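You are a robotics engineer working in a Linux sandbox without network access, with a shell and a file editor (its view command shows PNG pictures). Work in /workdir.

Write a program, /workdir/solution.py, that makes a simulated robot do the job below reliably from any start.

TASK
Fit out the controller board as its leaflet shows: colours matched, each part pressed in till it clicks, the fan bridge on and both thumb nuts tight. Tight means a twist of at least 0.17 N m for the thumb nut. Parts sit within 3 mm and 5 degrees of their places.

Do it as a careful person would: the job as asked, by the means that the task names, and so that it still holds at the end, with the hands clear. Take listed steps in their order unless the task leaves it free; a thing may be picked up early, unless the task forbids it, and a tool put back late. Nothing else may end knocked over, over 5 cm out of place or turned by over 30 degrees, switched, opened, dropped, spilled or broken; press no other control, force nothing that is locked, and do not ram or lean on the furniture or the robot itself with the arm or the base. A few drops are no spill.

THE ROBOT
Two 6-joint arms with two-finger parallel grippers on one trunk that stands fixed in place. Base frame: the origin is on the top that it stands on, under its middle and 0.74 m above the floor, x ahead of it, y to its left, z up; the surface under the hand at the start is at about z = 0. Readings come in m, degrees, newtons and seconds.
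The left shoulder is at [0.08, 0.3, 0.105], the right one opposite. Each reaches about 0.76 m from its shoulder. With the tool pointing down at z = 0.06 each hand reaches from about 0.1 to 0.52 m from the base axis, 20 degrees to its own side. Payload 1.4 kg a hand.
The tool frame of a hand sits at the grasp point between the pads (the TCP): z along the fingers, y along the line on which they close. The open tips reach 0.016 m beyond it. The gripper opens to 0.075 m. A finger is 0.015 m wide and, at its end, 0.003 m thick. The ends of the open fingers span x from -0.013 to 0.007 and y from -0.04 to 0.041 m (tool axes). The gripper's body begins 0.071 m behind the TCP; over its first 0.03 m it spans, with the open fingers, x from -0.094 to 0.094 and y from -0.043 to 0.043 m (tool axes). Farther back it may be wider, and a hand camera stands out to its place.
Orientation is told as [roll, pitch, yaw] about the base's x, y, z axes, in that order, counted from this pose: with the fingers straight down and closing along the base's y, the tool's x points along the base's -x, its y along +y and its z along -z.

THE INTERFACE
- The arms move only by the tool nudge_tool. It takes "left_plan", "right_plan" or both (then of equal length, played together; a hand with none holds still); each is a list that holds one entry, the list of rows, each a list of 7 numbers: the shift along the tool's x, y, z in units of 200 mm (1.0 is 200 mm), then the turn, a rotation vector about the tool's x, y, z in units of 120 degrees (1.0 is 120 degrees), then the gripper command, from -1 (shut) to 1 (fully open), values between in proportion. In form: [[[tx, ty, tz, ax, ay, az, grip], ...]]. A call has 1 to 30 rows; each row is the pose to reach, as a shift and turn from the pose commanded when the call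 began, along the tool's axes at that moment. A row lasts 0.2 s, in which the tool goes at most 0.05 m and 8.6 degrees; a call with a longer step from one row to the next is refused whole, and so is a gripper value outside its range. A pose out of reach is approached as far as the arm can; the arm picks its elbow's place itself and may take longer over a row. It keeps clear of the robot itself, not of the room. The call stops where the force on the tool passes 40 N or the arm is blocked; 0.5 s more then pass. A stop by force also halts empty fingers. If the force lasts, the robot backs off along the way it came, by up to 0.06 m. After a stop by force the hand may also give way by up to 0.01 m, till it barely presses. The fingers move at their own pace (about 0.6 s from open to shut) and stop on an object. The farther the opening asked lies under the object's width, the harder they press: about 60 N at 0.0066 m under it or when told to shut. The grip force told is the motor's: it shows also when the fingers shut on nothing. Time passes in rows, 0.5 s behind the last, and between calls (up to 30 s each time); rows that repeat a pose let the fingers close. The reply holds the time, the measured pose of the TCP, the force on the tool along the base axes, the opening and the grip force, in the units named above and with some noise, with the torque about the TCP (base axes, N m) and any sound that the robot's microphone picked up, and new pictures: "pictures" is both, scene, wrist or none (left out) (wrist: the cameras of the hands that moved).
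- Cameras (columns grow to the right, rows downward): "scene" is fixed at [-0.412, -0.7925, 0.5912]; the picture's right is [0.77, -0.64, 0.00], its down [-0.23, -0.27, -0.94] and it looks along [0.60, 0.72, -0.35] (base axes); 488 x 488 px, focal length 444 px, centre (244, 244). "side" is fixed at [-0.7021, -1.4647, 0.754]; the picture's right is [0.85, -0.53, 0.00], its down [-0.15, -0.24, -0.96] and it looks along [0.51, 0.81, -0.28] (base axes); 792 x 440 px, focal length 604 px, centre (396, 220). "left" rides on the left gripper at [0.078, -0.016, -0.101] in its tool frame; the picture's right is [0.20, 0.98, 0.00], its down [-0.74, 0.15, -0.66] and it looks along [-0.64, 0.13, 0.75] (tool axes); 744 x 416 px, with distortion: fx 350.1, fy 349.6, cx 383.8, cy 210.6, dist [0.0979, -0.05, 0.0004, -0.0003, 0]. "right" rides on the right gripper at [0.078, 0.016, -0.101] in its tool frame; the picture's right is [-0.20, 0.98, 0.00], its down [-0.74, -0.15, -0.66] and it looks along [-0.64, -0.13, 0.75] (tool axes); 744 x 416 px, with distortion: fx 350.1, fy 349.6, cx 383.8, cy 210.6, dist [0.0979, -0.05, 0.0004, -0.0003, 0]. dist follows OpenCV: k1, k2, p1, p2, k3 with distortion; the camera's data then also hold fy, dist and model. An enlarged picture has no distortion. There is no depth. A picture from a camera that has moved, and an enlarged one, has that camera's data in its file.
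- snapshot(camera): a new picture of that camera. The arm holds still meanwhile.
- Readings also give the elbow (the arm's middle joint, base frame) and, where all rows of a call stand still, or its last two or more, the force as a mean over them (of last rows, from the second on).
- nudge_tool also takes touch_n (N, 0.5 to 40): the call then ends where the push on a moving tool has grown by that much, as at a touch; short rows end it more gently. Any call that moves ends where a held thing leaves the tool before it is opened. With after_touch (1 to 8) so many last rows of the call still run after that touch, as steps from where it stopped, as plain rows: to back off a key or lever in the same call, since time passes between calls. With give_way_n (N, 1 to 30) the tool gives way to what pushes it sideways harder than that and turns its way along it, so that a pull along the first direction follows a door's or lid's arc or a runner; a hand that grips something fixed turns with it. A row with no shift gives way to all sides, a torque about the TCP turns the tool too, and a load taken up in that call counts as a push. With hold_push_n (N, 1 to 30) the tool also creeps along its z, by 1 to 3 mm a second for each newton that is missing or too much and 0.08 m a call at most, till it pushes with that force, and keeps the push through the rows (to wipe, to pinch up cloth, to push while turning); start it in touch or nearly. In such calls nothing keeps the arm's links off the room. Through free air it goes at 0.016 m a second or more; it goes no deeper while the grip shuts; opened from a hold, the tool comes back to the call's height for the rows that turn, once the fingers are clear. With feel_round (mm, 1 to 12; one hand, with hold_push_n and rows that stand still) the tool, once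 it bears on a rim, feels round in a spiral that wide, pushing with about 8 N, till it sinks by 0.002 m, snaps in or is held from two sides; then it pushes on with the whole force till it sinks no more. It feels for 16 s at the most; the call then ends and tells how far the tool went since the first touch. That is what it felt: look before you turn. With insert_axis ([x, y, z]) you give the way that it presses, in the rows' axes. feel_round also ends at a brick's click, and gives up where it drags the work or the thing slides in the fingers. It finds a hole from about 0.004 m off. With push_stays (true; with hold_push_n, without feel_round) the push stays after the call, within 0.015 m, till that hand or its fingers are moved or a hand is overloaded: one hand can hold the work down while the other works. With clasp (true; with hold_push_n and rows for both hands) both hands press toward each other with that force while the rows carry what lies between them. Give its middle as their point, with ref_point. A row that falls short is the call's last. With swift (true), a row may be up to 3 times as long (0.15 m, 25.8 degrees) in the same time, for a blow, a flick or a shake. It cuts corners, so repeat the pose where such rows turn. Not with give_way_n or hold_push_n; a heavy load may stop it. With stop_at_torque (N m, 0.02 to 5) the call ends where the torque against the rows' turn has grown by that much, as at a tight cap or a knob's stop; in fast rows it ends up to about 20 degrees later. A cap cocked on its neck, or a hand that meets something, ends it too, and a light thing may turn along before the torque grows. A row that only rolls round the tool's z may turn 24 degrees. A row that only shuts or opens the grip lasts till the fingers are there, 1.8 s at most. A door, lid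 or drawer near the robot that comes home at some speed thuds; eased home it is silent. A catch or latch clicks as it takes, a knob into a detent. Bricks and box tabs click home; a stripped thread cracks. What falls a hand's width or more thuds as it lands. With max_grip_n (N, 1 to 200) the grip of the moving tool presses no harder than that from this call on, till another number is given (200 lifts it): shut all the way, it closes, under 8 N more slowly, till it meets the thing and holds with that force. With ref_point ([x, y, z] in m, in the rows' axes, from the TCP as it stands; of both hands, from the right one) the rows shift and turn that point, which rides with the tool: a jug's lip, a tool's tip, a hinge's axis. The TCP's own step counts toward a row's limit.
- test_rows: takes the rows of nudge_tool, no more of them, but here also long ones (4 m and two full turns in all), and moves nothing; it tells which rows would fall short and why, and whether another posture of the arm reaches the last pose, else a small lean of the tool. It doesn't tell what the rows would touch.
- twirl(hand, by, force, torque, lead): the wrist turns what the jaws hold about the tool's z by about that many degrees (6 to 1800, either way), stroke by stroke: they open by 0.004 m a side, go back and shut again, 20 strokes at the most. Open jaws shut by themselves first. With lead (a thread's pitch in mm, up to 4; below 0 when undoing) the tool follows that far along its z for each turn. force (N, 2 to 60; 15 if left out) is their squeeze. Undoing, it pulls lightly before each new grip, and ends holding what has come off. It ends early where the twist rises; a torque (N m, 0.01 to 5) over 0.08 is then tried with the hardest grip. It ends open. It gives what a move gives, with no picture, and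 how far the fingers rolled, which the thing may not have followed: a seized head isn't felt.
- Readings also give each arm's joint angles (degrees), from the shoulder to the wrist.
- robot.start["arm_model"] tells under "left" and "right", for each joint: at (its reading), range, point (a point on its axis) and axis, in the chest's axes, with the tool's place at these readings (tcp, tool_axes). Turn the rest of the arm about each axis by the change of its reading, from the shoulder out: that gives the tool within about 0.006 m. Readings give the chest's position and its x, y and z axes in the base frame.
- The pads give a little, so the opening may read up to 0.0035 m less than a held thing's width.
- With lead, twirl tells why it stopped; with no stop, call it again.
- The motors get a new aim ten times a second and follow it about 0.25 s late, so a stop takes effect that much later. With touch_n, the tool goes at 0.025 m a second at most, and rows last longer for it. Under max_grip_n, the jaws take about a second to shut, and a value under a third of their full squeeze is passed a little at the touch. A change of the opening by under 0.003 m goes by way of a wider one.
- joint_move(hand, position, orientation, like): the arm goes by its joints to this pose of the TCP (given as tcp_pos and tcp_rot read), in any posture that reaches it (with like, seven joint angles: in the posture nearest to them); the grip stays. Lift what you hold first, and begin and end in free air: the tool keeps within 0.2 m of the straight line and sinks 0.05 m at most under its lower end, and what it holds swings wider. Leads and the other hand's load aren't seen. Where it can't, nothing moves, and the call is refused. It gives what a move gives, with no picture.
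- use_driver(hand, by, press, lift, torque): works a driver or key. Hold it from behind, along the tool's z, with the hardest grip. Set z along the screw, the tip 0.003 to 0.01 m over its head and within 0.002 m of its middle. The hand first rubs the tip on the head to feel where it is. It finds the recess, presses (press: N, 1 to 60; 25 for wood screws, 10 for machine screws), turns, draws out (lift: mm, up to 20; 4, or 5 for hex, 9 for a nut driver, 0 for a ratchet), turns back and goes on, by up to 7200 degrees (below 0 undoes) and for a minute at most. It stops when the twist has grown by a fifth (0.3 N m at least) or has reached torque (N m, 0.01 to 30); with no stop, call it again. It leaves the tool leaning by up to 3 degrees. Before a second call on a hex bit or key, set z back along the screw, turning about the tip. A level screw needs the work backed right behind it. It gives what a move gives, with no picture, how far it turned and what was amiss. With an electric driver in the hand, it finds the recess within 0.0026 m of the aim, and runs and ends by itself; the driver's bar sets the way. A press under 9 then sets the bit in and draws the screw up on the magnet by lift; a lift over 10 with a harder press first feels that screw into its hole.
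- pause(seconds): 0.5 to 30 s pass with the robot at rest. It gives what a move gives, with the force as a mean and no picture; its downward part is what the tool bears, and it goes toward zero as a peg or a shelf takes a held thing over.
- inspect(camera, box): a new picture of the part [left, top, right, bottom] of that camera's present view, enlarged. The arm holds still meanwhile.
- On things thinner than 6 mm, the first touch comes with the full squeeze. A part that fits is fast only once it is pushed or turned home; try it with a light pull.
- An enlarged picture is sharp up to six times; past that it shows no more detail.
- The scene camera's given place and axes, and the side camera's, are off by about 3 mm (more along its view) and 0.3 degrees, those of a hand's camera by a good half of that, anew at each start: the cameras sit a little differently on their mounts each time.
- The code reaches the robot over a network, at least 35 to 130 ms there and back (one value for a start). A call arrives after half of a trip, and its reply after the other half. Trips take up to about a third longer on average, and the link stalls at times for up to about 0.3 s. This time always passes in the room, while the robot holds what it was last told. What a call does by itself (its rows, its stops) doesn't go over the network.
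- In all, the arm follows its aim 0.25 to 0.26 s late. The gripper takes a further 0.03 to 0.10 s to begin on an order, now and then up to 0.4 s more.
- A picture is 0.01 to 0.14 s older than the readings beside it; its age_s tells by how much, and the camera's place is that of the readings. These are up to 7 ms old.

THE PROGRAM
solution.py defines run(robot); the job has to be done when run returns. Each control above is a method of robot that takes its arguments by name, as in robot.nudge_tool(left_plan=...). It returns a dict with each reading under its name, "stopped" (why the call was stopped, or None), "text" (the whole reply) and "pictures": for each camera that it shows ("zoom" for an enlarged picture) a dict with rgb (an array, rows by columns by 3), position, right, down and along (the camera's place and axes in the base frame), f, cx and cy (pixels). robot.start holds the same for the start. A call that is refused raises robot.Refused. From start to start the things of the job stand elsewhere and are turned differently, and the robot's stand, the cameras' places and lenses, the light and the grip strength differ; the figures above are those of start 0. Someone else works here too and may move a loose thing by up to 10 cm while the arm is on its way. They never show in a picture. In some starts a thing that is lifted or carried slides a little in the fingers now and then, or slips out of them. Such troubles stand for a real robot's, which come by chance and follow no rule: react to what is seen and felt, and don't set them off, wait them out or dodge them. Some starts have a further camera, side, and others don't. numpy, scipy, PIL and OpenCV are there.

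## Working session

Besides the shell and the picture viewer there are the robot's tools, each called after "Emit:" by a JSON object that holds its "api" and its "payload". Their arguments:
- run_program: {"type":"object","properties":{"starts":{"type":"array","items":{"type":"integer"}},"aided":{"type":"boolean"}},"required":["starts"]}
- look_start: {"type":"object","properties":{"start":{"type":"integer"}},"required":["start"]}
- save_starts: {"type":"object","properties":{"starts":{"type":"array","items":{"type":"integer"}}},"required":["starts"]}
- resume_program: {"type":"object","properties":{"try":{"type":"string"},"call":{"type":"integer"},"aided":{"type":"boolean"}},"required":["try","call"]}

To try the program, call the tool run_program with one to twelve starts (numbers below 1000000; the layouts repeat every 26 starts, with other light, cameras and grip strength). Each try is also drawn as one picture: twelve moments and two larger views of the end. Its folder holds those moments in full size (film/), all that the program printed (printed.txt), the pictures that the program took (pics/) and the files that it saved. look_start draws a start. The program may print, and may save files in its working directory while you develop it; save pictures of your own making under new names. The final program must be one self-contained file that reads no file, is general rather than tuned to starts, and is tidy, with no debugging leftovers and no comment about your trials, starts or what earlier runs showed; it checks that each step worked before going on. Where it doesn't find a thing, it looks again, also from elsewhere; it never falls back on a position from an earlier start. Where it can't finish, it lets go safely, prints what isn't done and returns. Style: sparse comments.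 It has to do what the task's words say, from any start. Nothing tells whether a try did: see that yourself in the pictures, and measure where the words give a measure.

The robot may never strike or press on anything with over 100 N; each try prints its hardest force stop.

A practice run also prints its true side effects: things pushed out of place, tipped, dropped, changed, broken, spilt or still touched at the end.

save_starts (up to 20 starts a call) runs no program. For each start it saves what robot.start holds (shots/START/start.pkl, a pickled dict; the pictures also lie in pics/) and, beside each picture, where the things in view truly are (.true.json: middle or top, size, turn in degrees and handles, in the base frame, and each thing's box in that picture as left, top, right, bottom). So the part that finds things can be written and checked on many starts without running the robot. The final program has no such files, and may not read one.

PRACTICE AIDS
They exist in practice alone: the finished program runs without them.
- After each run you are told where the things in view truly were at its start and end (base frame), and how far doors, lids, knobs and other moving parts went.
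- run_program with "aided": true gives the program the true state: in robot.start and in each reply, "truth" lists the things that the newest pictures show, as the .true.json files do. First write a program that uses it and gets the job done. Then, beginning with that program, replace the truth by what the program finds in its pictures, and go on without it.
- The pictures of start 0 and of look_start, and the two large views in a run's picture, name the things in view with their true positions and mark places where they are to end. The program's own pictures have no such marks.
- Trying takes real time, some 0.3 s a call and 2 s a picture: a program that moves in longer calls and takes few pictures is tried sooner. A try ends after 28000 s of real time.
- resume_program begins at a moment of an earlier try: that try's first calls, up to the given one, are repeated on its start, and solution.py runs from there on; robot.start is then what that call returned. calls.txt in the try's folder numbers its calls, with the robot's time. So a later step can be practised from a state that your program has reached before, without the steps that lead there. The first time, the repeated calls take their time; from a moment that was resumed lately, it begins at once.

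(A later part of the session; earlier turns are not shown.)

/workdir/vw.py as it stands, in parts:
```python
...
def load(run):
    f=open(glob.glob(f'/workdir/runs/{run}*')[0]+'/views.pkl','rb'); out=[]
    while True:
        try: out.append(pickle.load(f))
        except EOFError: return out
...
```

```bash
cd /workdir; cat src/i_plan.py
```

```text
# ---------------------------------------------------------------- planning grasps and ways

HOVER = 0.025
SLACK = 0.010
PINCH = 0.007
NARROW = 0.004
REGRASP = 3.0
PAD = np.array([[x, 0, z] for z in np.arange(15.25, 0, -1.5) for x in np.arange(5.5, -5 - 0.82 * (15 - z), -1.5)]) * MM
TIPS = np.array([[7, 0, 16], [-5, 0, 16], [-18, 0, 0]]) * MM
HEELS = np.array([[-98, 0, -52], [103, 0, -93]]) * MM
FINGER_BALLS = np.array([
    [-5, -5, -5, 15], [-10, -3, -16, 17], [-42, 10, -45, 13], [-80, 13, -70, 15], [-7, 9, -64, 18]])
BODY_BALLS = np.array([
    [82, -20, -102, 14], [-17, 15, -87, 26], [-17, -15, -87, 26], [-57, 0, -85, 35], [-44, 0, -150, 35]])
BALLS = np.vstack([FINGER_BALLS, FINGER_BALLS * [1, -1, 1, 1], BODY_BALLS]) * MM
BALL_SIDES = np.repeat([1, -1, 0], 5)
ROOMY = 0.02
Key = namedtuple("Key", "grip axis sign lean skew inset", defaults=(0, 0))
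Grasp = namedtuple("Grasp", "key tool width opening cost landing rest")
Move = namedtuple("Move", "cost arm grasp source target final")


def hand_points():
    """Points on the gripper: each with the finger that it follows, and whether it lies near the tips."""
    rows = [np.c_[points, np.full(len(points), side), np.full(len(points), fine)]
            for side in FINGERS for fine, points in ((1, Shape(finger_pieces(side, FINGER_ENDS)).skin(3.5)),
                                                     (0, Shape(finger_pieces(side, FINGER_ROOTS)).skin(11)))]
    rows += [np.pad(shape.skin(15), ((0, 0), (0, 2))) for shape in (PALM, CAMERA_CASE)]
    rows = np.float32(np.vstack(rows))
    rows[:, 2] += (rows[:, 2] > 0.014) * 0.0014
    return rows[:, :3], rows[:, 3], rows[:, 4] > 0


HAND, HAND_SIDES, HAND_FINE = hand_points()


def hand_at(tools, openings, which=slice(None)):
    spread = np.float32(np.multiply.outer(openings / 2 * np.ones(len(tools)), HAND_SIDES[which]))
    tools = np.float32(tools)
    return apply_each(tools, HAND[which]) + spread[..., None] * tools[:, None, :3, 1]


def leaning(yaw, lean):
    """The axes of a tool that points down but for a lean, both angles in degrees."""
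    return rot(Z * yaw * DEG) @ DOWN @ rot(Y * lean * DEG)


def closing_on(closing, along):
    """The axes of a tool that closes on one line and points along the other."""
    return np.c_[cross(closing, along), closing, along]


def lying(kind, turn):
    """The pose of a kind turned like this, with its lowest point on the table and its middle over the origin."""
    return frame(turn, -np.r_[(turn @ kind.shape.centre)[:2], (kind.shape.corners @ turn[2]).min()])


@functools.cache
def grasp_on(kind, grip, axis, sign, lean, tilts=(0, 0), lift=0):
    """The best grasp at this lean in the part's frame, for a part tilted so when taken and when set down."""
    width, depth, low, high, x = kind.grips[grip]
    closing, across = sign * np.eye(3)[axis], np.eye(3)[1 - axis]
    along = rot(closing * lean * DEG) @ -Z
    turn = closing_on(closing, along)
    bottom = low if not any(tilts) else 0 if kind in (*HEAT_SINKS, NUT) else FOOT * MM
    middle, half = np.array([x, 0, (bottom + high) / 2]), np.array([width, depth, high - bottom]) / 2
    steps = np.array(list(itertools.product(np.arange(-15, 15.1, 1), np.arange(-15, 15.1, 0.5)))) * MM
    origins = middle - turn @ PAD.mean(0) + steps @ [across, Z]
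    floors = [lying(kind, rot(closing * tilt * DEG)) for tilt in tilts]
    limits = (TIPS, 1.3 * MM if any(tilts) else low + lift * MM), (HEELS, 4 * MM)
    for floor, (points, least) in itertools.product(floors, limits):
        origins = origins[apply(floor, origins[:, None] + points @ turn.T)[..., 2].min(1) > least - 1e-6]
    pads = origins[:, None] + PAD @ turn.T - middle
    touching = (np.abs(pads) <= half).all(2)
    area = touching.sum(1) * 1.5 ** 2
    aside = np.abs((touching * (pads @ across)).sum(1)) / np.maximum(touching.sum(1), 1)
    costs = np.abs(area - 130) / 130 + np.maximum(60 - area, 0) / 15 + aside / (4 * MM) + 0.04 * lift + 99 * (area < 28)
    if costs.min(initial=99) < 99:
        span, rest = 2 * half[axis], lying(kind, rot(closing * 90 * round(tilts[1] / 90) * DEG))
        return Grasp(Key(grip, axis, sign, lean), frame(turn, origins[costs.argmin()]), span, span + SLACK,
                     costs.min(), floors[1], rest)


def flips(pose):
    """How many quarter turns the part is from upright."""
    return 1 - round(pose[2, 2])


def upright_grasps(kind):
    choices = itertools.product(range(len(kind.grips)), (0, 1), (1, -1), range(-40, 31, 10), [(0, 0)], (0, 2.5))
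    return list(filter(None, (grasp_on(kind, *choice) for choice in choices)))


def pinch_on(kind, axis, sign, lean, skew, inset):
    """A fingertip grasp on the part's top, with one finger lower than the other by the skew."""
    width, depth, _, high, x = kind.grips[0]
    span, sine, cosine = (width, depth)[axis], abs(np.sin(skew * DEG)), np.cos(skew * DEG)
    drop = (PINCH + span * sine) / cosine
    gap = span * cosine + drop * sine
    closing = sign * np.eye(3)[axis]
    along = rot(closing * lean * DEG) @ -Z
    turn = rot(cross(closing, Z) * skew * DEG) @ closing_on(closing, along)
    aside = np.sign(skew) * (turn[:, 1] * gap - closing * span) / 2
    tips = [x, 0, high - drop] + aside + unit(along * [1, 1, 0]) * inset * MM
    topples, level = span < 0.015 and high > 0.025, lying(kind, np.eye(3))
    return Grasp(Key(0, axis, sign, lean, skew, inset), frame(turn, tips - turn[:, 2] * 0.016), span, gap + SLACK,
                 1.2 - inset / 10 + abs(skew) / 20 * (4 if topples else 1), level, level)


def pinches(kind):
    """The grasps that keep the hand's body farthest from things; they serve only to move a part."""
    choices = itertools.product((0, 1), (1, -1), range(-45, 36, 10), range(-30, 31, 10), (3, -1))
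    return [pinch_on(kind, *choice) for choice in choices]


def clutches(kind, pose):
    """Shallow grasps across any axis of a tipped part; they serve only to move it."""
    up, corners, found = pose[2, :3], kind.shape.corners - kind.shape.centre, []
    face = np.where(np.abs(up) == np.abs(up).max(), up, 0)
    rest = lying(kind, Rotation.align_vectors(Z, pose[:3, :3] @ face)[0].as_matrix() @ pose[:3, :3])
    for axis, sign, lean, depth in itertools.product(range(3), (1, -1), range(-40, 31, 10), (7, 10, 13)):
        closing, span = sign * np.eye(3)[axis], np.ptp(corners[:, axis])
        if abs(up[axis]) < 0.6:
            along = rot(closing * lean * DEG) @ unit(closing * (up @ closing) - up)
            origin = kind.shape.centre + along * ((corners @ along).min() + depth * MM - 0.016)
            found.append(Grasp(Key(0, axis, sign, lean, 0, depth), frame(closing_on(closing, along), origin), span,
                               span + SLACK, 3 - depth / 6, lying(kind, pose[:3, :3]), rest))
    return found


def pokes(kind):
    """Poses of the nearly shut fingertips just over the middle of the part's top."""
    found = []
    for yaw, lean in itertools.product(range(0, 360, 30), range(-40, 31, 10)):
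        turn = leaning(yaw, lean)
        tip = np.array([np.clip(1 - 60 * turn[2, 0], -5, 7), 0, 17]) * MM
        tool = frame(turn, Z * kind.shape.corners[:, 2].max() - turn @ tip)
        found.append(Grasp(None, tool, 0, NARROW, abs(lean) / 40, None, None))
    return found


def headroom(kind, pose, tool):
    """How far the tool must rise for its fingers to be clear above the part."""
    return max(HOVER, apply(pose, kind.shape.corners)[:, 2].max() - apply(tool, TIPS)[:, 2].min() + 0.014)


def righting_grasps(kind, pose):
    """The grasps that turn a tipped part a quarter turn toward upright, or only move it."""
    found = []
    for axis, sign in itertools.product((0, 1), (1, -1)):
        closing = sign * np.eye(3)[axis]
        if abs(pose[2, :3] @ closing) < 0.45:
            tilt = -5 * round(np.arctan2(cross(Z, pose[2, :3]) @ closing, pose[2, 2]) / (5 * DEG))
            foot = kind.shape.pieces[0].corners[:, 1 - axis].max()
            spare = min(5 * round(np.arctan2(foot, kind.shape.centre[2]) / (11 * DEG)), 15)
            ends = [(tilt, spare * np.sign(tilt))] if abs(tilt) < 125 else [(-abs(tilt), -100), (abs(tilt), 100)]
            found += [grasp_on(kind, 0, axis, sign, lean - start, (start, int(end))) for start, end in ends
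                      for lean in range(-45, 41, 5) if -56 < lean - start + end < 46]
            found += [grasp_on(kind, 0, axis, sign, lean - tilt, (tilt, tilt)) for lean in range(-40, 31, 10)]
    return list(filter(None, found))


def body_clearance(arm, joints, openings):
    """How much nearer to itself the robot would let the hand come."""
    def from_line(start, end):
        along, offsets = (end - start)[..., None, :], points - start[..., None, :]
        share = np.clip((offsets * along).sum(-1) / (along ** 2).sum(-1), 0, 1)
        return np.linalg.norm(offsets - share[..., None] * along, axis=2)

    pivots, _, tools = links(joints)
    sides = np.multiply.outer(openings / 2 * np.ones(len(tools)), BALL_SIDES)[..., None] * Y
    points = apply_each(tools, BALLS[:, :3] * [1, arm.sign, 1] + sides)
    mast, other = MAST - arm.foot[:3, 3], -0.6 * arm.sign * Y
    rooms = [from_line(pivots[:, 1], pivots[:, 2]) - 0.047]
    rooms += [from_line(column, column + Z) - 0.075 for column in (mast, other)]
    rooms += [np.linalg.norm(np.maximum(np.abs(points - foot) - [0.012, 0.079, 0.053], 0), axis=2) - 0.028
              for foot in (0, other)]
    return (np.min(rooms, 0) - BALLS[:, 3]).min(1)


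class Ground:
    """The heights of everything on the table, widened by several margins."""

    def __init__(self, clutter, bodies):
        known = body_heights(bodies)
        sure, most = np.maximum(known, np.minimum(clutter, 0.015 + clutter / 2)), np.maximum(known, clutter)
        self.sure = np.array([sure, widened(sure, 1), widened(sure, 3)])
        self.most = np.array([widened(most, 3), widened(most, 6)])

    def costs(self, arm, tools, openings, hover=HOVER):
        """What speaks against each tool pose, come to from above; infinite where it is out of reach."""
        shape, tools = tools.shape[:-2], tools.reshape(-1, 4, 4)
        openings, costs = np.broadcast_to(openings, shape).ravel(), np.full(len(tools), np.inf)
        steep = np.flatnonzero(tools[:, 2, 2] < -0.5)
        joints = arm.joints_for(np.array([tools[steep], shifted(tools[steep], Z * hover)]))
        margins = np.minimum(joints - JOINT_RANGE[0], JOINT_RANGE[1] - joints).min(0)
        margins[:, 2] = np.minimum(margins[:, 2], (joints[..., 2].min(0) - 22 * DEG) / 2)
        margins = margins.min(1)
        usable = np.flatnonzero(margins > 3 * DEG)
        for batch in np.array_split(usable, len(usable) // 500 + 1) if len(usable) else ():
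            points = hand_at(tools[steep[batch]], openings[steep[batch]])
            cells, heights, coarse = map_cells(points), points[..., 2], np.int8(~HAND_FINE)
            hit, graze, near = (np.maximum(depth, 0).max(1) / MM for depth in (
                self.sure[(coarse, *cells)] - heights, self.sure[(coarse + 1, *cells)] - heights + 0.5 * MM,
                self.most[(coarse, *cells)] - heights + 5 * MM * coarse))
            crowding = np.maximum(ROOMY - body_clearance(arm, joints[0, batch], openings[steep[batch]]), 0) / ROOMY
            costs[steep[batch]] = (
                np.minimum(hit, 2) * 4 + np.minimum(hit, 30) * 0.5
                + np.minimum(graze, 6) * 0.5 + np.minimum(near, 25) * 0.05 + 4 * crowding ** 3
                + np.maximum(1 - margins[batch] / (12 * DEG), 0) + 2 * (1 + tools[steep[batch], 2, 2])
                + np.where((heights.min(1) < 0.5 * MM) | (crowding > 1.3), np.inf, 0))
        return costs.reshape(shape)

    def clearings(self, kind, start, end, count):
        """Level frames on free spots of the table along the way, in all turns, with a cost for each spot."""
        spots = level_grid(np.array([0.12, -0.54, 0]), 0.01, (40, 109)).reshape(-1, 3)
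        room = ndimage.distance_transform_edt(self.most[0] == 0)[map_cells(spots)] * CELL - 0.4 * kind.shape.radius
        reach = np.hypot(spots[:, 0] - 0.06, np.abs(spots[:, 1]) - 0.3)
        costs = (sum(np.linalg.norm(spots[:, :2] - pose[:2, 3], axis=1) for pose in (start, end)) * 2
                 + 12 * np.maximum(0.06 - room, 0) + 8 * np.maximum(np.abs(reach - 0.32) - 0.1, 0))
        costs[room < min(0.6 * kind.shape.radius + 0.008, 0.02)] = np.inf
        frames, found = [], []
        while len(frames) < count and np.isfinite(costs.min()):
            spot = spots[costs.argmin()]
            frames.append([frame(rot(Z * yaw * DEG), spot) for yaw in range(0, 360, 20)])
            found.append(costs.min())
            costs[np.linalg.norm(spots - spot, axis=1) < 0.055] = np.inf
        return np.reshape(frames, (-1, 18, 4, 4)), np.array(found)[:, None] - min(found, default=0)

    def landing_costs(self, arm, kind, places, tool, opening):
        """What speaks against setting a part, held with this tool pose in its frame, down at each place."""
        taken = self.most[(0, *map_cells(apply_each(places, kind.shape.skin(12))))].max(-1) > 0
        return self.costs(arm, places @ tool, opening) + np.where(taken, np.inf, 0)

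    def plan(self, arms, kind, pose, goal, banned):
        """The first moves of the ways to bring a part to its goal, by the table if need be; the cheapest first."""
        def rated(grasps, poses):
            tools = poses @ np.array([[grasp.tool] for grasp in grasps])
            gaps = [[[grasp.opening] for grasp in grasps]]
            if apply(poses[0], kind.shape.corners)[:, 2].min() > 0.007:  # on the board, shut fingers count too
                gaps.append([[grasp.width - NARROW] for grasp in grasps])
            return [(arm, grasp, costs) for arm in arms
                    for grasp, costs in zip(grasps, np.max([self.costs(arm, tools, gap) for gap in gaps], 0))]

        def picks(grasps):
            found = [Move(costs.min() + grasp.cost, arm, grasp, sources[costs.argmin()], None, False)
                     for arm, grasp, costs in rated(grasps, sources)]
            return [move._replace(cost=np.inf) if (move.arm, move.grasp.key) in banned else move for move in found]

        def cheapest(moves, count):
            return sorted((move for move in moves if np.isfinite(move.cost)), key=lambda move: move.cost)[:count]

        sources, goals = pose @ kind.turns if upright(pose) else pose[None], goal @ kind.turns
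        plain, puts = upright_grasps(kind), []
        for arm, grasp, costs in rated(plain, goals):
            if kind is NUT:
                strokes = np.cumprod([np.roll(costs, k) < 6 for k in range(1, 13)], 0).sum(0)
                costs = costs + (6 / (strokes + 0.5) if grasp.key.lean == 0 else np.inf)
            cost = costs.min() + (min(grasp.key.lean, 0) / 30) ** 2
            puts.append(Move(cost, arm, grasp, None, goals[costs.argmin()], True))
        firsts = picks(plain if upright(pose) else righting_grasps(kind, pose) or plain)
        moves = cheapest([put._replace(cost=pick.cost + put.cost, source=pick.source)
                          for pick, put in zip(firsts, puts) if upright(pose)], 12)
        if moves and moves[0].cost < REGRASP + 1:
            return moves
        if min(move.cost for move in firsts) > 2:
            firsts += picks(pinches(kind) if upright(pose) else clutches(kind, pose))
        lasts = []
        for arm in arms:
            ranked = cheapest([put._replace(cost=put.cost + put.grasp.cost) for put in puts if put.arm is arm], 64)
            lasts += ranked[:4] + ranked[4::6]
        spots, detours = self.clearings(kind, pose, goal, 24)
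        onward = {}
        for left in range(3 if len(spots) else 0):
            for move in cheapest([move for move in firsts if flips(move.grasp.rest) == left], 24):
                rest, places = move.grasp.rest, spots @ move.grasp.landing
                key = tuple(rest[2].round(3))
                if key not in onward:
                    nexts = lasts if not left else [
                        Move(2 * REGRASP * left + grasp.cost, arm, grasp, None, None, False)
                        for grasp in righting_grasps(kind, rest) if flips(grasp.rest) < left for arm in arms]
                    onward[key] = functools.reduce(np.minimum, (
                        then.cost + self.costs(then.arm, spots @ rest @ then.grasp.tool, then.grasp.opening)
                        for then in nexts), np.inf)
                costs = self.landing_costs(move.arm, kind, places, move.grasp.tool, move.grasp.opening)
                costs = costs + detours + onward[key]
                target = places.reshape(-1, 4, 4)[costs.argmin()]
                moves.append(move._replace(cost=move.cost + costs.min() + REGRASP, target=target))
        return cheapest(moves, 30)

    def route(self, arm, start, end, opening, load=np.zeros((0, 3))):
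        """Joint angles that lead from start to end, lifted over what is in the way."""
        def along(stations):
            return np.vstack([np.linspace(a, b, int(np.abs(b - a).max() / (5 * DEG)) + 2)
                              for a, b in zip(stations, stations[1:])])

        def turned(joints, limit):
            return np.r_[arm.sign * max(arm.sign * joints[0], -limit * DEG), UNFOLDED, joints[5]]

        def room_on(path):
            room = body_clearance(arm, path, opening)
            return min(room.min() + 0.002, ROOMY, room[0], room[-1])

        ways = [[]] + [[turned(start, limit), turned(end, limit)] for limit in (140, 60, 30)]
        ways += [[np.r_[way[0][0], start[1:]], *way, np.r_[way[1][0], end[1:]]] for way in ways[2:]]
        path = max((along([start, *way, end]) for way in ways), key=room_on)
        lifts = np.arange(0, 0.125, 0.015)
        raised = arm.joints_for(np.array([shifted(arm.pose_at(path), Z * lift) for lift in lifts]), 20 * DEG)
        raised = np.clip(raised, JOINT_RANGE[0] + DEG, JOINT_RANGE[1] - DEG)
        raised[0] = path
        tools = arm.pose_at(raised.reshape(-1, 6))
        points = np.hstack([hand_at(tools, opening, slice(None, None, 2)), apply_each(tools, load)])
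        room = (points[..., 2] - self.most[(1, *map_cells(points))]).min(1).reshape(len(lifts), -1)
        spare = np.minimum(body_clearance(arm, raised.reshape(-1, 6), opening), ROOMY).reshape(len(lifts), -1)
        highest = np.cumprod(spare > spare[0] - 0.004, 0).sum(0) - 1
        levels = np.minimum(ndimage.maximum_filter1d(np.minimum(room, 0.012).argmax(0), 5), highest)
        rise, sink = raised[1:levels[0] + 1, 0], raised[levels[-1]::-1, -1]
        return [*rise, *rise[-1:], *raised[levels, np.arange(len(path))][1:], *sink]

    def outlooks(self, arm, point, distances):
        """Joint angles from which the camera sees the point past the fingers, and their costs; nearer is better."""
        turns = [leaning(yaw, lean) for yaw in range(0, 360, 20) for lean in range(-50, 31, 10)]
        aims = [(0.038 - 0.38 * distance, 0, distance) for distance in distances]
        tools = np.array([frame(turn, point - turn @ aim) for turn in turns for aim in aims])
        costs = self.costs(arm, shifted(tools, -0.02 * Z), 0.03) + 0.6 * (np.arange(len(tools)) % len(distances))
        order = np.argsort(costs)[:np.count_nonzero(costs < 3.5)]
        return arm.joints_for(tools[order]), costs[order]
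```

```bash
cd /workdir; cat src/f_find.py; cat src/b_models.py; cat vw.py; grep -v refused /tmp/041.txt | grep -E "==|calib|stock|TROUBLE|NOTE|END|strays|seat" | cut -c1-130 | sed -n '/041_start125/,$p' | uniq -f3
```

```text
# ---------------------------------------------------------------- recognising things

WOOD = COLOUR["wood"]
AROUND = len(PALETTE)
CROSS = cv2.getStructuringElement(cv2.MORPH_CROSS, (3, 3))
RESTING = (0.004, 0.004, 0.0007, 0.005, 0.005, 0.15)
LEANING = (0.004, 0.004, 0.003, 0.15, 0.15, 0.15)
SPANS = (4, 3, 2, 1, 0.6)
Match = namedtuple("Match", "kind pose middle evidence merit")


def level_grid(corner, cell, counts):
    steps = np.stack(np.meshgrid(*map(np.arange, counts), indexing="ij"), -1) * cell
    return corner + np.pad(steps, ((0, 0), (0, 0), (0, 1)))


def suitability(rgb):
    """How well each colour of the palette suits the pixels, beside the best one."""
    odds = (1 + strangeness(tone(rgb)[..., None, :], np.arange(len(PALETTE))) / 8) ** -5
    odds /= STREAK_LENGTHS * SPREADS[:, 0]
    return np.minimum(odds / (odds[..., :COLOUR["steel"]].max(-1, keepdims=True) + 0.01), 1)


def colour_shares(view, points):
    pixels = view.project(points)
    seen = view.sees(pixels)
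    shares = np.zeros(seen.shape + (len(PALETTE),), np.float32)
    shares[seen] = suitability(view.sample(pixels)[seen])
    return shares, seen


def best_views(views, point, radius, count):
    """The views that show most of the disc round the point, the nearer and steeper first."""
    ring = point + radius * np.array([[x, y, 0] for x in (-1, 0, 1) for y in (-1, 0, 1)])
    shown = np.array([view.sees(view.project(ring)).mean() for view in views])
    nearness = np.array([1 / view.pixel_size(point) for view in views])
    return [views[i] for i in np.argsort(-shown ** 3 * nearness)[:count] if shown[i] > 0.4]


class Patch:
    """A level square of the room as several views show it, for trying poses of a kind on."""

    def __init__(self, views, middle, kind, play, cell):
        self.kind, self.cell, self.middle = kind, cell, middle
        self.slide = int(play / cell) + 1
        self.half = int(kind.shape.radius * 1.3 / cell) + 6
        span = self.half + self.slide
        grid = level_grid(middle - np.array([span, span, 0]) * cell, cell, [2 * span + 1] * 2)
        self.eyes = [view.pose[:3, 3] for view in views]
        layers = []
        for view in views:
            shares, seen = colour_shares(view, grid)
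            wood, own = shares[..., [WOOD]], shares[..., [kind.colour]]
            inside = 1.4 * shares + 0.3 * own * (1 - shares) - 0.5 * wood - 0.4
            layers.append(np.dstack([inside, 0.3 * wood - own]) * seen[..., None])
        window = (2 * self.slide + 1,) * 2
        self.windows = np.lib.stride_tricks.sliding_window_view(np.float32(layers), window, axis=(1, 2))

    def paint(self, pose, eye):
        """The colours that the kind would show and a margin round it; wood stands for no matter."""
        shape = self.kind.shape
        world = apply(pose, shape.corners)
        flat = eye + (world - eye) * ((self.middle[2] - eye[2]) / (world[:, 2:] - eye[2]))
        places = np.int32((((flat - self.middle) / self.cell)[:, 1::-1] + self.half) * 16)
        outlines = np.split(places, np.cumsum([len(piece.corners) for piece in shape.pieces])[:-1])
        labels = np.full((2 * self.half + 1,) * 2, AROUND, np.uint8)
        for index in shape.back_to_front(apply(inv(pose), eye)):
            cv2.fillConvexPoly(labels, cv2.convexHull(outlines[index]), int(shape.colours[index]), shift=4)
        covered = np.uint8(labels < AROUND)
        labels[(cv2.dilate(covered, np.ones((7, 7))) == 0) | (cv2.erode(covered, CROSS) < covered)] = WOOD
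        return labels

    def match(self, pose):
        """Slides the pose to where the evidence is greatest."""
        labels = np.array([self.paint(pose, eye) for eye in self.eyes])
        painted = labels[labels > 0]
        evidence = self.windows[(*np.nonzero(labels), painted)]
        sums = evidence.sum(0)
        best = np.unravel_index(sums.argmax(), sums.shape)
        evidence = evidence[(slice(None), *best)]
        merit = sum(part.sum() / (np.count_nonzero(part) + 0.1 * len(part) + 1)
                    for part in (evidence[painted == AROUND], evidence[painted != AROUND]))
        moved = shifted(pose, np.r_[np.subtract(best, self.slide) * self.cell, 0])
        return Match(self.kind, moved, apply(moved, self.kind.shape.centre), sums.max(), merit)

    def matches(self, rests):
        """The matches of these resting poses in all turns, the best first."""
        shape, found = self.kind.shape, []
        step = np.clip(5 * self.cell / shape.radius, 2 * DEG, 15 * DEG)
        for rest in rests:
            for yaw in np.arange(0, 2 * np.pi / (self.kind.symmetry if upright(rest) else 1) - 1e-3, step):
                pose = frame(rot(Z * yaw)) @ rest
                found.append(self.match(shifted(pose, (self.middle - apply(pose, shape.centre)) * [1, 1, 0])))
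        return sorted(found, key=lambda match: -match.evidence)


def balance(shots):
    """The channel gains that give the table's wood its usual colour."""
    grid = level_grid(np.array([0.05, -0.45, 0]), 0.005, (90, 180))
    colours = []
    for shot in shots:
        view = shot.view()
        pixels = view.project(grid)
        colours.append(view.sample(pixels)[view.sees(pixels)] / shot.arm.gains)
    colours = np.vstack(colours)
    wood = np.median(colours, axis=0)
    for _ in range(3):
        distances = np.linalg.norm((tone(colours) - tone(wood))[:, :2], axis=1)
        wood = np.median(colours[distances < np.percentile(distances, 50)], axis=0)
    return WOOD_RGB / wood


def merged_shares(views, corner, cell, counts):
    """The colours on a level plane, averaged over the views."""
    grid = level_grid(corner, cell, counts)
    total, weight = 0, 1e-3
    for view in views:
        shares, seen = colour_shares(view, grid)
        total, weight = total + shares, weight + seen
    return total / weight[..., None], grid


def peaks(response, spacing, least, count):
    cells = np.argwhere((response == ndimage.maximum_filter(response, spacing)) & (response > least))
    return cells[np.argsort(-response[tuple(cells.T)])[:count]]


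def fit_board(shot, guess, play):
    view = shot.view()
    if play:
        for reach, cell, turns in ((play, 0.004, range(-9, 10, 3)), (0.008, 0.002, range(-2, 3, 2))):
            patch = Patch([view], guess[:3, 3], BOARD, reach, cell)
            matches = [patch.match(guess @ frame(rot(Z * turn * DEG))) for turn in turns]
            guess = max(matches, key=lambda match: match.evidence).pose
    for _ in range(3):
        fit = Fit([view], BOARD.shape, guess, [0.01] * 3 + [0.06] * 3, shot.gripper(), spans=(6, 5, 4, 3, 2, 1.5, 1))
        guess = fit.pose
        if not 0.2 < fit.quality < 0.7:
            break
    return fit


def locate_board(shots):
    """The board's pose as the uncalibrated shots place it, or None."""
    views = [shot.view() for shot in shots]
    shares, grid = merged_shares(views, np.array([0.0, -0.7, PCB_TOP * MM]), 0.005, (130, 280))
    greens = ndimage.gaussian_filter(shares[..., [COLOUR["pcb"], COLOUR["green"]]].sum(2), 9)
    fits = []
    for cell in peaks(greens, 21, 0.15, 3):
        middle = grid[tuple(cell)]
        for view in best_views(views, middle, 0.08, 2):
            patch = Patch([view], middle, BOARD, 0.05, 0.004)
            guess = patch.matches([frame(place=Z * PCB_TOP * MM)])[0].pose
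            fits.append(fit_board(shots[views.index(view)], guess, 0.01))
    fits = [fit for fit in fits if fit.quality > 0.3]
    return max(fits, key=lambda fit: fit.count).pose if fits else None


def spots(shares, grid, kind):
    """Where a small blob of the kind's colour stands out."""
    cell = grid[1, 0, 0] - grid[0, 0, 0]
    share = shares[..., kind.colour]
    size = np.clip(0.3 * kind.shape.radius, 0.005, 0.012) / cell
    response = ndimage.gaussian_filter(share, size) - ndimage.gaussian_filter(share, 3 * size)
    return [grid[tuple(peak)] for peak in peaks(response, int(2.5 * size), 0.1, 60 if kind is NUT else 20)]


def ribbing(views, pose):
    """How strongly a heat sink's top is ribbed across its x."""
    steps = np.arange(-6, 6.1, 0.25)
    top = apply(pose, np.stack([*np.meshgrid(steps, steps, indexing="ij"), np.full((49, 49), 17)], -1) * MM)
    profiles = [tone(view.sample(view.project(top)))[..., 2].mean(1) for view in views]
    return sum(np.std(profile - ndimage.gaussian_filter1d(profile, 5)) for profile in profiles)


def above_table(kind, pose, view):
    """The pose, drawn toward the camera as far as it lies under the table's top."""
    sight = unit(view.pose[:3, 3] - pose[:3, 3])
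    return shifted(pose, sight / max(sight[2], 0.5) * max(-apply(pose, kind.shape.corners)[:, 2].min(), 0))


def recognise(views, kind, spot, rests, others=(), former=None):
    """The kind's best match near the spot, its merit judged by colours and edges; None if nothing suits."""
    radius = kind.shape.radius
    views = best_views(views, spot, radius * 0.7, 3)
    if not views:
        return None
    middle = np.r_[spot[:2], kind.shape.centre[2] * 1.3]
    cell = max(0.9 * views[0].pixel_size(middle), radius / 36)
    patch = Patch(views, middle, kind, max(0.006, radius * 0.5), cell)

    def refined(pose, doubt=RESTING):
        fit = Fit(views, kind.shape, pose, doubt, others, spans=np.array([3, 2, 1, 0.7]) * max(cell / MM, 1) ** 0.5)
        match, pose = patch.match(fit.pose), above_table(kind, fit.pose, views[0])
        merit = (match.merit + fit.quality) / 2 * (1 if upright(pose) else 0.85) * (0.8 if kind is NUT else 1)
        return match._replace(pose=pose, middle=apply(pose, kind.shape.centre), merit=merit)

    rivals = []
    for rest in rests:
        matches = patch.matches([rest])
        rivals += matches[:1]
        if not upright(rest):
            rivals.append(next(match for match in matches if angle_between(matches[0].pose, match.pose) > 2.5))
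    most = max(match.evidence for match in rivals)
    rivals = [refined(match.pose) for match in rivals if match.merit > 0.25 and match.evidence > 0.7 * most]
    if former is not None:
        rivals += filter(lambda match: match.evidence > 0.7 * most > 0, [refined(patch.match(former).pose)])
    if not rivals:
        return None
    best = max(rivals, key=lambda match: match.merit * max(match.evidence, 0) ** 0.5)
    turned = [best.pose @ frame(rot(Z * k * np.pi / 2)) for k in range(4 // min(kind.symmetry, 4))]
    if upright(best.pose):
        pose = max(turned, key=lambda pose: ribbing(views, pose) if kind in HEAT_SINKS else patch.match(pose).evidence)
        best = best if pose is turned[0] else refined(pose)
    askew = refined(best.pose, LEANING)
    return askew if askew.merit > best.merit + 0.06 else best


def recognise_perched(views, kind, middle, others):
    """The best match of a part that lies in any attitude round this middle."""
    def centred(turn, centre):
        return frame(turn, centre - turn @ kind.shape.centre)

    def placed(turn):
        """Matches the attitude in each view alone; gives the evidence, and the pose where the sight lines meet."""
        matches = [patch.match(centred(turn, middle)) for patch in patches]
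        sights = unit(np.array([match.middle for match in matches]) - eyes)
        across = np.eye(3) - sights[:, None] * sights[..., None]
        shift = np.linalg.solve(across.sum(0) + 0.01 * np.eye(3), np.einsum("vij,vj->i", across, eyes - middle))
        return sum(match.evidence for match in matches), centred(turn, middle + shift)

    def refined(pose):
        fit = Fit(views, kind.shape, pose, LEANING, others, (4, *SPANS))
        merit = (np.mean([patch.match(fit.pose).merit for patch in patches]) + fit.quality) / 2
        return Match(kind, fit.pose, apply(fit.pose, kind.shape.centre), fit.count, merit)

    patches = [Patch([view], middle, kind, 0.012, kind.shape.radius / 14) for view in views]
    eyes = np.array([view.pose[:3, 3] for view in views])
    turns = [spin(2, yaw * DEG) @ spin(0, tilt * DEG) @ spin(2, roll) for tilt in range(0, 181, 18)
             for roll in np.linspace(0, 2 * np.pi, 4 * round(4 * np.sin(tilt * DEG)) or 1, endpoint=False)
             for yaw in range(0, 360, 18) if roll < 2 * np.pi / kind.symmetry]
    guesses = sorted(map(placed, turns), key=lambda guess: -guess[0])[:20]
    best = max((refined(pose) for _, pose in guesses), key=lambda match: match.merit)
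    flipped = [centred(best.pose[:3, :3] @ flip, best.middle) for flip in Rotation.create_group("O").as_matrix()]
    return max(map(refined, flipped), key=lambda match: match.merit)


# ---------------------------------------------------------------- the kit and the gripper

PCB_TOP = 12.0
FOOT = 8.0
RIM = 6.9
STANDOFF = 38.2
STUD = 10.3
DRIVER_COLOURS = ("red", "blue", "yellow", "purple")
FUSE_COLOURS = ("red", "blue", "yellow")
COLUMNS = (-69, -23, 23, 69)
FUSE_COLUMNS = (38, 66, 94)
STUD_PLACES = ((-102, 44), (102, 44))


class Kind:
    """A kind of part. Its grips are boxes (width, depth, z0, z1, x) in mm that the jaws may take."""

    def __init__(self, name, colour, pieces, grips, symmetry=1, spacing=1.0):
        self.name, self.colour, self.symmetry = name, COLOUR[colour], symmetry
        self.shape = Shape(pieces, spacing)
        self.grips = np.array(grips, float) * MM
        self.turns = np.array([frame(rot(Z * 2 * np.pi * k / symmetry)) for k in range(symmetry)])
        self.rests = self._rests()

    def _rests(self):
        """The poses in which the part can lie on the table, the upright one first."""
        corners = self.shape.corners
        volumes = [np.ptp(piece.corners, axis=0).prod() for piece in self.shape.pieces]
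        weight = np.average(self.shape.centres, 0, volumes)
        rests = [np.eye(4)]
        for plane in ConvexHull(corners).equations:
            rest = frame(Rotation.align_vectors(-Z, plane[:3])[0].as_matrix(), -plane[3] * Z)
            placed = apply(rest, corners) / MM
            base = cv2.convexHull(np.float32(placed[placed[:, 2] < 0.3, :2]))
            steady = cv2.pointPolygonTest(base, tuple(apply(rest, weight)[:2] / MM), True) > 1.2
            if steady and all(rest[2, :3] @ (other @ turn)[2, :3] < 0.97 for other in rests for turn in self.turns):
                rests.append(rest)
        return rests


def driver(colour):
    top = 17.9
    return Kind(f"{colour} driver module", colour, [
        keyed_foot(18, 28, FOOT, 4.2, "black"), box(23, 33, FOOT, top, colour, bevel=0.6),
        *socket(19.2, 19.2, top, top + 3.9, colour, y=5, wall=2.25, lead=1.0),
        box(10.3, 10.3, top, top + 0.1, "pale", y=5), disc(6.5, top, top + 1.3, "pale", y=-11.1),
    ], [(23, 33, 10, top, 0)])


def heat_sink(colour):
    fins = [box(1.15, 14, 4.6, 17, colour, x=3.21 * k) for k in range(-2, 3)]
    return Kind(f"{colour} heat sink", colour, [box(14, 14, 0, 4.6, colour, bevel=0.3)] + fins,
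                [(14, 14, 6.7, 17, 0)], symmetry=2)


def fuse(colour):
    return Kind(f"{colour} fuse", colour, [
        box(6, 24, 0, 8.7, "pale"), box(9, 28.8, 8.7, 28.7, colour, bevel=0.6),
        box(6, 10, 28.7, 28.75, "wood", traced=False),
    ], [(9, 28.8, 13, 28.7, 0)], symmetry=2)


DRIVERS = [driver(colour) for colour in DRIVER_COLOURS]
HEAT_SINKS = [heat_sink(colour) for colour in DRIVER_COLOURS]
FUSES = [fuse(colour) for colour in FUSE_COLOURS]
TERMINAL = Kind("terminal block", "green", [
    keyed_foot(20, 11, FOOT, 3.5, "green"), box(22.8, 13.9, FOOT, 20.8, "green", bevel=0.4),
    *(disc(3.7, 20.8, 21, "pale", 5.12 * (k - 1.5), 1.6, sides=8) for k in range(4)),
    *(box(3, 0.2, 10.4, 15.2, "black", 5.12 * (k - 1.5), -6.98) for k in range(4)),
], [(22.8, 13.9, 10, 20.8, 0)], spacing=0.8)
PROCESSOR = Kind("processor module", "teal", [
    keyed_foot(46, 16, FOOT, 4, "black"), box(52, 22.2, FOOT, 16.6, "teal", bevel=0.6),
    box(22, 16, 16.6, 19.2, "pale", x=5, bevel=0.3), box(7.3, 9.2, 16.6, 19.5, "pale", x=-22.5, bevel=0.5),
], [(52, 22.2, 9.7, 16.6, 0)])
RELAY = Kind("relay", "orange", [
    keyed_foot(22, 22, FOOT, 4, "black"), box(26, 26, FOOT, 31.7, "orange", bevel=0.6),
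    disc(4, 31.7, 31.9, "black", 8.2, 8.2, sides=8),
], [(26, 26, 15, 31.7, 0)])
BRIDGE = Kind("fan bridge", "black", [box(222, 40, 0, 2.4, "pale")] + [piece for side in (-1, 1) for piece in (
    box(39.7, 39.7, 2.4, 14, "black", 46 * side, bevel=0.6), disc(16.2, 14, 14.3, "pale", 46 * side, sides=16),
    disc(7, 2.4, 2.45, "black", 102 * side))],
    [(39.7, 39.7, 5, 14, 46 * side) for side in (-1, 1)], symmetry=2, spacing=2.0)
NUT = Kind("thumb nut", "steel", [
    disc(24.5, 0, 12.3, "wood", sides=24, traced=False), disc(24.2, 12.3, 12.4, "steel", sides=24),
    disc(6.8, 12.4, 12.45, "black", traced=False),
], [(24.5, 24.5, 3.5, 12.4, 0)], symmetry=24)
BRIDGE.rests = BRIDGE.rests[:1]
KINDS = DRIVERS + HEAT_SINKS + [TERMINAL, PROCESSOR, RELAY] + FUSES + [BRIDGE, NUT]


def board_pieces():
    """The empty board: x to the right, y to the back, the origin on top of its middle."""
    pieces = [box(231.7, 151.6, -PCB_TOP, -3, "black"), box(224, 144, -3, 0, "pcb")]
    for x, colour in zip(COLUMNS, DRIVER_COLOURS):
        pieces += [box(31.2, 41.4, 0, 0.05, colour, x, 44), *socket(23.8, 33.8, 0, RIM, "black", x, 44),
                   *socket(25.8, 16.8, 0, RIM, "green", x, -52)]
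    for x, colour in zip(FUSE_COLUMNS, FUSE_COLOURS):
        pieces += [box(19.2, 36.3, 0, 0.05, colour, x, -8), *socket(11.8, 29.8, 0, RIM, "black", x, -8)]
    pieces += socket(51.8, 21.8, 0, RIM, "black", -66, -8) + socket(27.8, 27.8, 0, RIM, "pale", -4, -8)
    for x, y in STUD_PLACES:
        pieces += [disc(10.8, 0, STANDOFF, "yellow", x, y), disc(6, STANDOFF, STANDOFF + STUD, "pale", x, y),
                   disc(8, 0, 7.6, "black", x, -56), disc(6.4, 7.6, 7.7, "pale", x, -56),
                   box(22, 23.6, -PCB_TOP, 2 - PCB_TOP, "pale", 127 * np.sign(x)),
                   disc(9, 2 - PCB_TOP, 5 - PCB_TOP, "pale", 127 * np.sign(x), traced=False)]
    return pieces


def finger_pieces(side, sections, **options):
    """Sections are (z, least x, thickness, set-back of the inner face); side is +1 or -1."""
    rings = [[(x, side * y, z) for x, y in ((6.1, back), (6.1, thick), (least, back / 2), (least, back / 2 + 1))]
             for z, least, thick, back in sections]
    return [Piece(a + b, "finger", **options) for a, b in zip(rings, rings[1:])]


FINGER_ENDS = ((14.6, -5.6, 2.9, 0), (-9.6, -25.4, 7, 1.4), (-27.2, -42.2, 13.7, 2.9))
FINGER_ROOTS = ((-27.2, -43, 14, 2), (-42, -70, 22, 0), (-52, -98, 27, 0), (-70, -98, 27, 0))
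BOARD = Kind("controller board", "pcb", board_pieces(), [], spacing=2.5)
FINGERS = {side: Shape(finger_pieces(side, FINGER_ENDS) + finger_pieces(side, FINGER_ROOTS, traced=False), 1.5)
           for side in (-1, 1)}
PALM = Shape([box(104, 86, -90, -64, "finger", x=-46), disc(60, -200, -90, "finger", x=-44, sides=8)], 6)
ARM_FOOT = Shape([box(76, 204, 0, 20, "finger"), disc(80, 20, 70, "finger")], 50)
MAST = np.array([-0.03, 0.0, 0.0])
CAMERA_CASE = Shape([box(34, 80, -128, -93, "finger", x=86)], 6)
from dv import *
import sys
def dev(*a): pass
load_src(globals(),'j')
K={k.name:k for k in KINDS}
def load(run):
    f=open(glob.glob(f'/workdir/runs/{run}*')[0]+'/views.pkl','rb'); out=[]
    while True:
        try: out.append(pickle.load(f))
        except EOFError: return out
def mk(v):
    pic=dict(v['picture']); pic['rgb']=cv2.imdecode(pic['rgb'],1); T=v['camera']@inv(v['raw'])@v['tool']
    grip=[(FINGERS[s],T@frame(place=Y*s*v['gap']/2)) for s in FINGERS]+[(PALM,T)]
    return View(pic,v['camera'],v['gains'],grip)
def known(r):
    return [(Shape(BOARD.shape.pieces+[p.placed(P) for n,P in r['fitted'] for p in K[n].shape.pieces],2.0),r['board'])]
if __name__=='__main__':
    rows=[]
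    for a in sys.argv[1:]:
        run,n=a.split(':'); r=[r for r in load(run) if r['n']==int(n)][0]
        I=[cv2.resize(np.clip(mk(v).image,0,255).astype(np.uint8)[...,::-1],(520,291),interpolation=cv2.INTER_AREA) for v in r['views']]
        rows.append(np.hstack(I+[I[0]*0]*(3-len(I))))
    cv2.imwrite('v/a.png',np.vstack(rows))
== 041_start125
[84 146s 182] calib [10, 7] rms [0.72, 0.85, 0.8, 0.25, 0.28, 0.16] stand [-2.1  0.1 
[84 146s 403] stock [('purple heat sink', 0.59, 1.0), ('thumb nut', 0.56, 1.0), ('yellow driver module', 0.55, 1.0)] 20
[97 207s 457] NOTE dropped red driver module [-72.1  43.3  25.5] 0.0
[97 207s 457] TROUBLE red driver module Failed('dropped on purpose')
[122 258s 521] NOTE perched 2 red driver module 0.77 0.8 [-46.1  57.4  12.8] [-0.95, 0.0, -0.3]
[204 468s 716] NOTE dropped purple driver module [68.2 36.9 14.9] 0.0001
[204 468s 716] TROUBLE purple driver module Failed('dropped on purpose')
[230 521s 787] NOTE perched 17 purple driver module 0.77 0.92 [68.9 44.2 12.1] [0.01, -0.0, 1.0]
[263 611s 876] TROUBLE blue heat sink Failed('it is not where it was')
[316 699s 978] stock [('purple heat sink', 0.59, 1.0), ('thumb nut', 0.56, 1.0), ('blue heat sink', 0.42, 1.0)] 15
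[327 733s 1004] TROUBLE blue heat sink Failed('it is not where it was')
[386 827s 1108] stock [('blue heat sink', 0.43, 1.0)] 15
[397 876s 1149] TROUBLE blue heat sink Failed('it is not where it was')
[458 1030s 1291] NOTE dropped terminal block [-81.5 -37.3  23.7] 0.0
[458 1030s 1291] TROUBLE terminal block Failed('dropped on purpose')
[478 1072s 1335] NOTE perched 35 terminal block 0.74 0.96 [-82.5 -34.6  10.6] [-0.0, 0.01, 1.0]
[600 1360s 1611] NOTE dropped red fuse [40.2 -6.3 12.5] 0.0078
[600 1360s 1611] TROUBLE red fuse Failed('dropped on purpose')
[704 1556s 1834] stock [('blue heat sink', 0.37, 0.0)] 4
[716 1595s 1863] TROUBLE blue heat sink Failed('it is not where it was')
[772 1681s 1959] stock [('blue heat sink', 0.38, 1.0)] 4
[784 1726s 2005] TROUBLE blue heat sink Failed('it is not where it was')
[991 2337s 2635] END 19 fitted 481 MB 379 cpu s
```

```bash
cd /workdir; grep -n -A75 "^\[2[45][0-9] " runs/041_start125/log.txt | grep -E "^[0-9]+[-:]\[(2[5-9]|3[0-9])" | cut -c1-200 | head -70; ls runs/041_start125 | head -50; cat runs/041_start125/printed.txt
```

```text
66:[251 585s 845] sight 21 0.63 284 0.88 462 inhand [ 0.2  0.7 -0.6  0.1  0.2  0.1] host [ 0.   0.6  0.2  0.  -0.1  0. ]
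67:[252 590s 850] entered [ 0.3  0.5  1.6  0.  -0.2 -0.1] [0.6, 0.3, 1.5] False
68:[253 591s 851]   press 9 [ 0.3  0.9 -0.8] [-0.4, -1.0, 8.2] ['heard: snap']
69:[256 595s 855] CHECKPOINT 5 call 256
70:[256 595s 855] plan blue heat sink left (0, 0, 1, -40, 0, 0) final True cost 3.4
71:[259 601s 863] examine 22 blue heat sink 0.36 0.47 [ 4.9  5.8  0.2  0.  -0.  17.8]
72-[263 611s 876] found again [452.6 631.2   8.5] 0.5043 1.0
73-[263 611s 876] TROUBLE blue heat sink Failed('it is not where it was')
74-[266 621s 885] examine 23 blue heat sink 0.37 0.36 [ -4.7   7.8   7.   80.8  47.5 -48.4]
75-[268 627s 891] found again [484.3 633.1   7. ] 0.3568 -0.0
76-[270 632s 897] found again [458.7 615.8   7. ] 0.3549 -0.0
77-[272 636s 904] found again [475.9 645.1   7. ] 0.3666 -0.0001
78-[272 636s 904] TROUBLE blue heat sink Failed('it is not where it was')
79-[316 699s 978] stock [('purple heat sink', 0.59, 1.0), ('thumb nut', 0.56, 1.0), ('blue heat sink', 0.42, 1.0)] 15
80-[320 719s 989] examine 24 blue heat sink None
81-[327 733s 1004] TROUBLE blue heat sink Failed('it is not where it was')
82-[333 746s 1012]   views 90 [(np.float64(0.89), 3366, [0.7, 1.0, -0.1]), (np.float64(0.91), 2848, [0.2, 0.8, -0.2])]
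83-[341 763s 1024]   views 90 [(np.float64(0.9), 2922, [0.1, 0.4, -0.2]), (np.float64(0.88), 3558, [-0.5, -0.8, -0.9])]
84-[341 763s 1025]   strays [(array([289.2, 101.9,  60. ]), 0.02)]
85-[386 827s 1108] stock [('blue heat sink', 0.43, 1.0)] 15
86-[390 862s 1132] examine 25 blue heat sink None
87-[397 876s 1149] TROUBLE blue heat sink Failed('it is not where it was')
88-[397 876s 1149] CHECKPOINT 6 call 397
89-[397 876s 1149] plan yellow heat sink left (0, 1, 1, -10, 0, 0) final True cost 1.0
calls.txt
ck00.pkl
ck01.pkl
ck02.pkl
ck03.pkl
ck04.pkl
ck05.pkl
ck06.pkl
ck07.pkl
ck08.pkl
ck09.pkl
ck10.pkl
ck11.pkl
ck12.pkl
ck13.pkl
ck14.pkl
ck15.pkl
ck16.pkl
ck17.pkl
ck18.pkl
ck19.pkl
examines.pkl
film
film.png
fit001_ex.jpg
fit002_pe.jpg
fit003_fo.jpg
fit004_si.jpg
fit005_ex.jpg
fit006_fo.jpg
fit007_si.jpg
fit008_ex.jpg
fit009_ex.jpg
fit010_si.jpg
fit011_ex.jpg
fit012_si.jpg
fit013_ex.jpg
fit014_ex.jpg
fit015_si.jpg
fit016_ex.jpg
fit017_pe.jpg
fit018_fo.jpg
fit019_si.jpg
fit020_ex.jpg
fit021_si.jpg
fit022_ex.jpg
fit023_ex.jpg
fit024_ex.jpg
fit025_ex.jpg
fit026_ex.jpg
Not done: blue heat sink (it is not where it was).
```

Emit:
{"api": "save_starts", "payload": {"starts": [125]}}

```text
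shots/125: start.pkl, pics/000_scene.true.json, pics/000_right.true.json, pics/000_left.true.json, pics/000_side.true.json
```

```bash
cd /workdir; python - <<'E'
import json,glob
for f in glob.glob('shots/125/pics/*.true.json'):
    d=json.load(open(f))
    d=d if isinstance(d,list) else d.get('things',d)
    for t in d:
        if 'sink' in json.dumps(t): print(f[-18:],json.dumps(t)[:220])
E
cat m.py; python m.py 041_start125 22 23 24 25; grep -n "stock\|sink" runs/041_start125/log.txt | head -20 | cut -c1-200
```

```text
000_side.true.json {"name": "red heat sink", "centre": [0.493, 0.296, 0.009], "size": [0.014, 0.014, 0.017], "yaw": -41.0, "tilt": 0, "foot_top_z": [0.0, 0.017], "box": [469, 283, 475, 290]}
000_side.true.json {"name": "yellow heat sink", "centre": [0.511, 0.487, 0.009], "size": [0.014, 0.014, 0.017], "yaw": -27.0, "tilt": 0, "foot_top_z": [0.0, 0.017], "box": [421, 266, 427, 272]}
000_side.true.json {"name": "purple heat sink", "centre": [0.517, 0.26, 0.009], "size": [0.014, 0.014, 0.017], "yaw": -91.0, "tilt": 0, "foot_top_z": [0.0, 0.017], "box": [483, 283, 490, 290]}
00_scene.true.json {"name": "red heat sink", "centre": [0.493, 0.296, 0.009], "size": [0.014, 0.014, 0.017], "yaw": -41.0, "tilt": 0, "foot_top_z": [0.0, 0.017], "box": [327, 309, 332, 316]}
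00_scene.true.json {"name": "yellow heat sink", "centre": [0.511, 0.487, 0.009], "size": [0.014, 0.014, 0.017], "yaw": -27.0, "tilt": 0, "foot_top_z": [0.0, 0.017]}
00_scene.true.json {"name": "purple heat sink", "centre": [0.517, 0.26, 0.009], "size": [0.014, 0.014, 0.017], "yaw": -91.0, "tilt": 0, "foot_top_z": [0.0, 0.017], "box": [339, 312, 345, 319]}
00_right.true.json {"name": "red heat sink", "centre": [0.493, 0.296, 0.009], "size": [0.014, 0.014, 0.017], "yaw": -41.0, "tilt": 0, "foot_top_z": [0.0, 0.017]}
00_right.true.json {"name": "yellow heat sink", "centre": [0.511, 0.487, 0.009], "size": [0.014, 0.014, 0.017], "yaw": -27.0, "tilt": 0, "foot_top_z": [0.0, 0.017]}
00_right.true.json {"name": "purple heat sink", "centre": [0.517, 0.26, 0.009], "size": [0.014, 0.014, 0.017], "yaw": -91.0, "tilt": 0, "foot_top_z": [0.0, 0.017]}
000_left.true.json {"name": "red heat sink", "centre": [0.493, 0.296, 0.009], "size": [0.014, 0.014, 0.017], "yaw": -41.0, "tilt": 0, "foot_top_z": [0.0, 0.017], "box": [352, 193, 378, 226]}
000_left.true.json {"name": "yellow heat sink", "centre": [0.511, 0.487, 0.009], "size": [0.014, 0.014, 0.017], "yaw": -27.0, "tilt": 0, "foot_top_z": [0.0, 0.017], "box": [569, 239, 603, 269]}
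000_left.true.json {"name": "purple heat sink", "centre": [0.517, 0.26, 0.009], "size": [0.014, 0.014, 0.017], "yaw": -91.0, "tilt": 0, "foot_top_z": [0.0, 0.017], "box": [305, 212, 327, 240]}
import cv2,glob,numpy as np,sys
run=sys.argv[1]; N=sys.argv[2:]
F=[glob.glob(f'/workdir/runs/{run}*/fit{int(n):03d}*')[0] if n.isdigit() else glob.glob(f'/workdir/runs/{run}*/{n}')[0] for n in N]
c=1 if len(F)==1 else 2 if len(F)<=6 else 3; w=min(1500//c,1000); h=w*9//16
I=[cv2.resize(cv2.imread(f),(w,h),interpolation=cv2.INTER_AREA) for f in F]; I+=[I[0]*0]*(-len(I)%c)
cv2.imwrite('/workdir/v/a.png',np.vstack([np.hstack(I[i:i+c]) for i in range(0,len(I),c)]))
2:[84 146s 403] stock [('purple heat sink', 0.59, 1.0), ('thumb nut', 0.56, 1.0), ('yellow driver module', 0.55, 1.0)] 20
63:[243 566s 828] plan red heat sink left (0, 0, 1, 0, 0, 0) final True cost 0.2
64:[246 574s 834] examine 20 red heat sink 0.91 0.84 [ 0.2  0.5  0.  -0.  -0.  -0.4]
70:[256 595s 855] plan blue heat sink left (0, 0, 1, -40, 0, 0) final True cost 3.4
71:[259 601s 863] examine 22 blue heat sink 0.36 0.47 [ 4.9  5.8  0.2  0.  -0.  17.8]
73:[263 611s 876] TROUBLE blue heat sink Failed('it is not where it was')
74:[266 621s 885] examine 23 blue heat sink 0.37 0.36 [ -4.7   7.8   7.   80.8  47.5 -48.4]
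78:[272 636s 904] TROUBLE blue heat sink Failed('it is not where it was')
79:[316 699s 978] stock [('purple heat sink', 0.59, 1.0), ('thumb nut', 0.56, 1.0), ('blue heat sink', 0.42, 1.0)] 15
80:[320 719s 989] examine 24 blue heat sink None
81:[327 733s 1004] TROUBLE blue heat sink Failed('it is not where it was')
85:[386 827s 1108] stock [('blue heat sink', 0.43, 1.0)] 15
86:[390 862s 1132] examine 25 blue heat sink None
87:[397 876s 1149] TROUBLE blue heat sink Failed('it is not where it was')
89:[397 876s 1149] plan yellow heat sink left (0, 1, 1, -10, 0, 0) final True cost 1.0
90:[400 885s 1156] examine 26 yellow heat sink 0.98 0.92 [-0.1 -0.9  0.3 -0.  -0.1 -1. ]
97:[411 907s 1184] plan purple heat sink left (0, 0, 1, -40, 0, 0) final True cost 8.6
98:[413 916s 1194] examine 28 purple heat sink 0.76 0.75 [ 2.8 -0.6  0.5  0.1 -0.  -0.2]
99:[413 916s 1195] plan purple heat sink left (0, 0, 1, -35, 0, -1) final False cost 18.7
100:[415 927s 1206] examine 29 purple heat sink 0.74 0.71 [-0.6  0.4 -0.2  0.   0.  -0.1]
```

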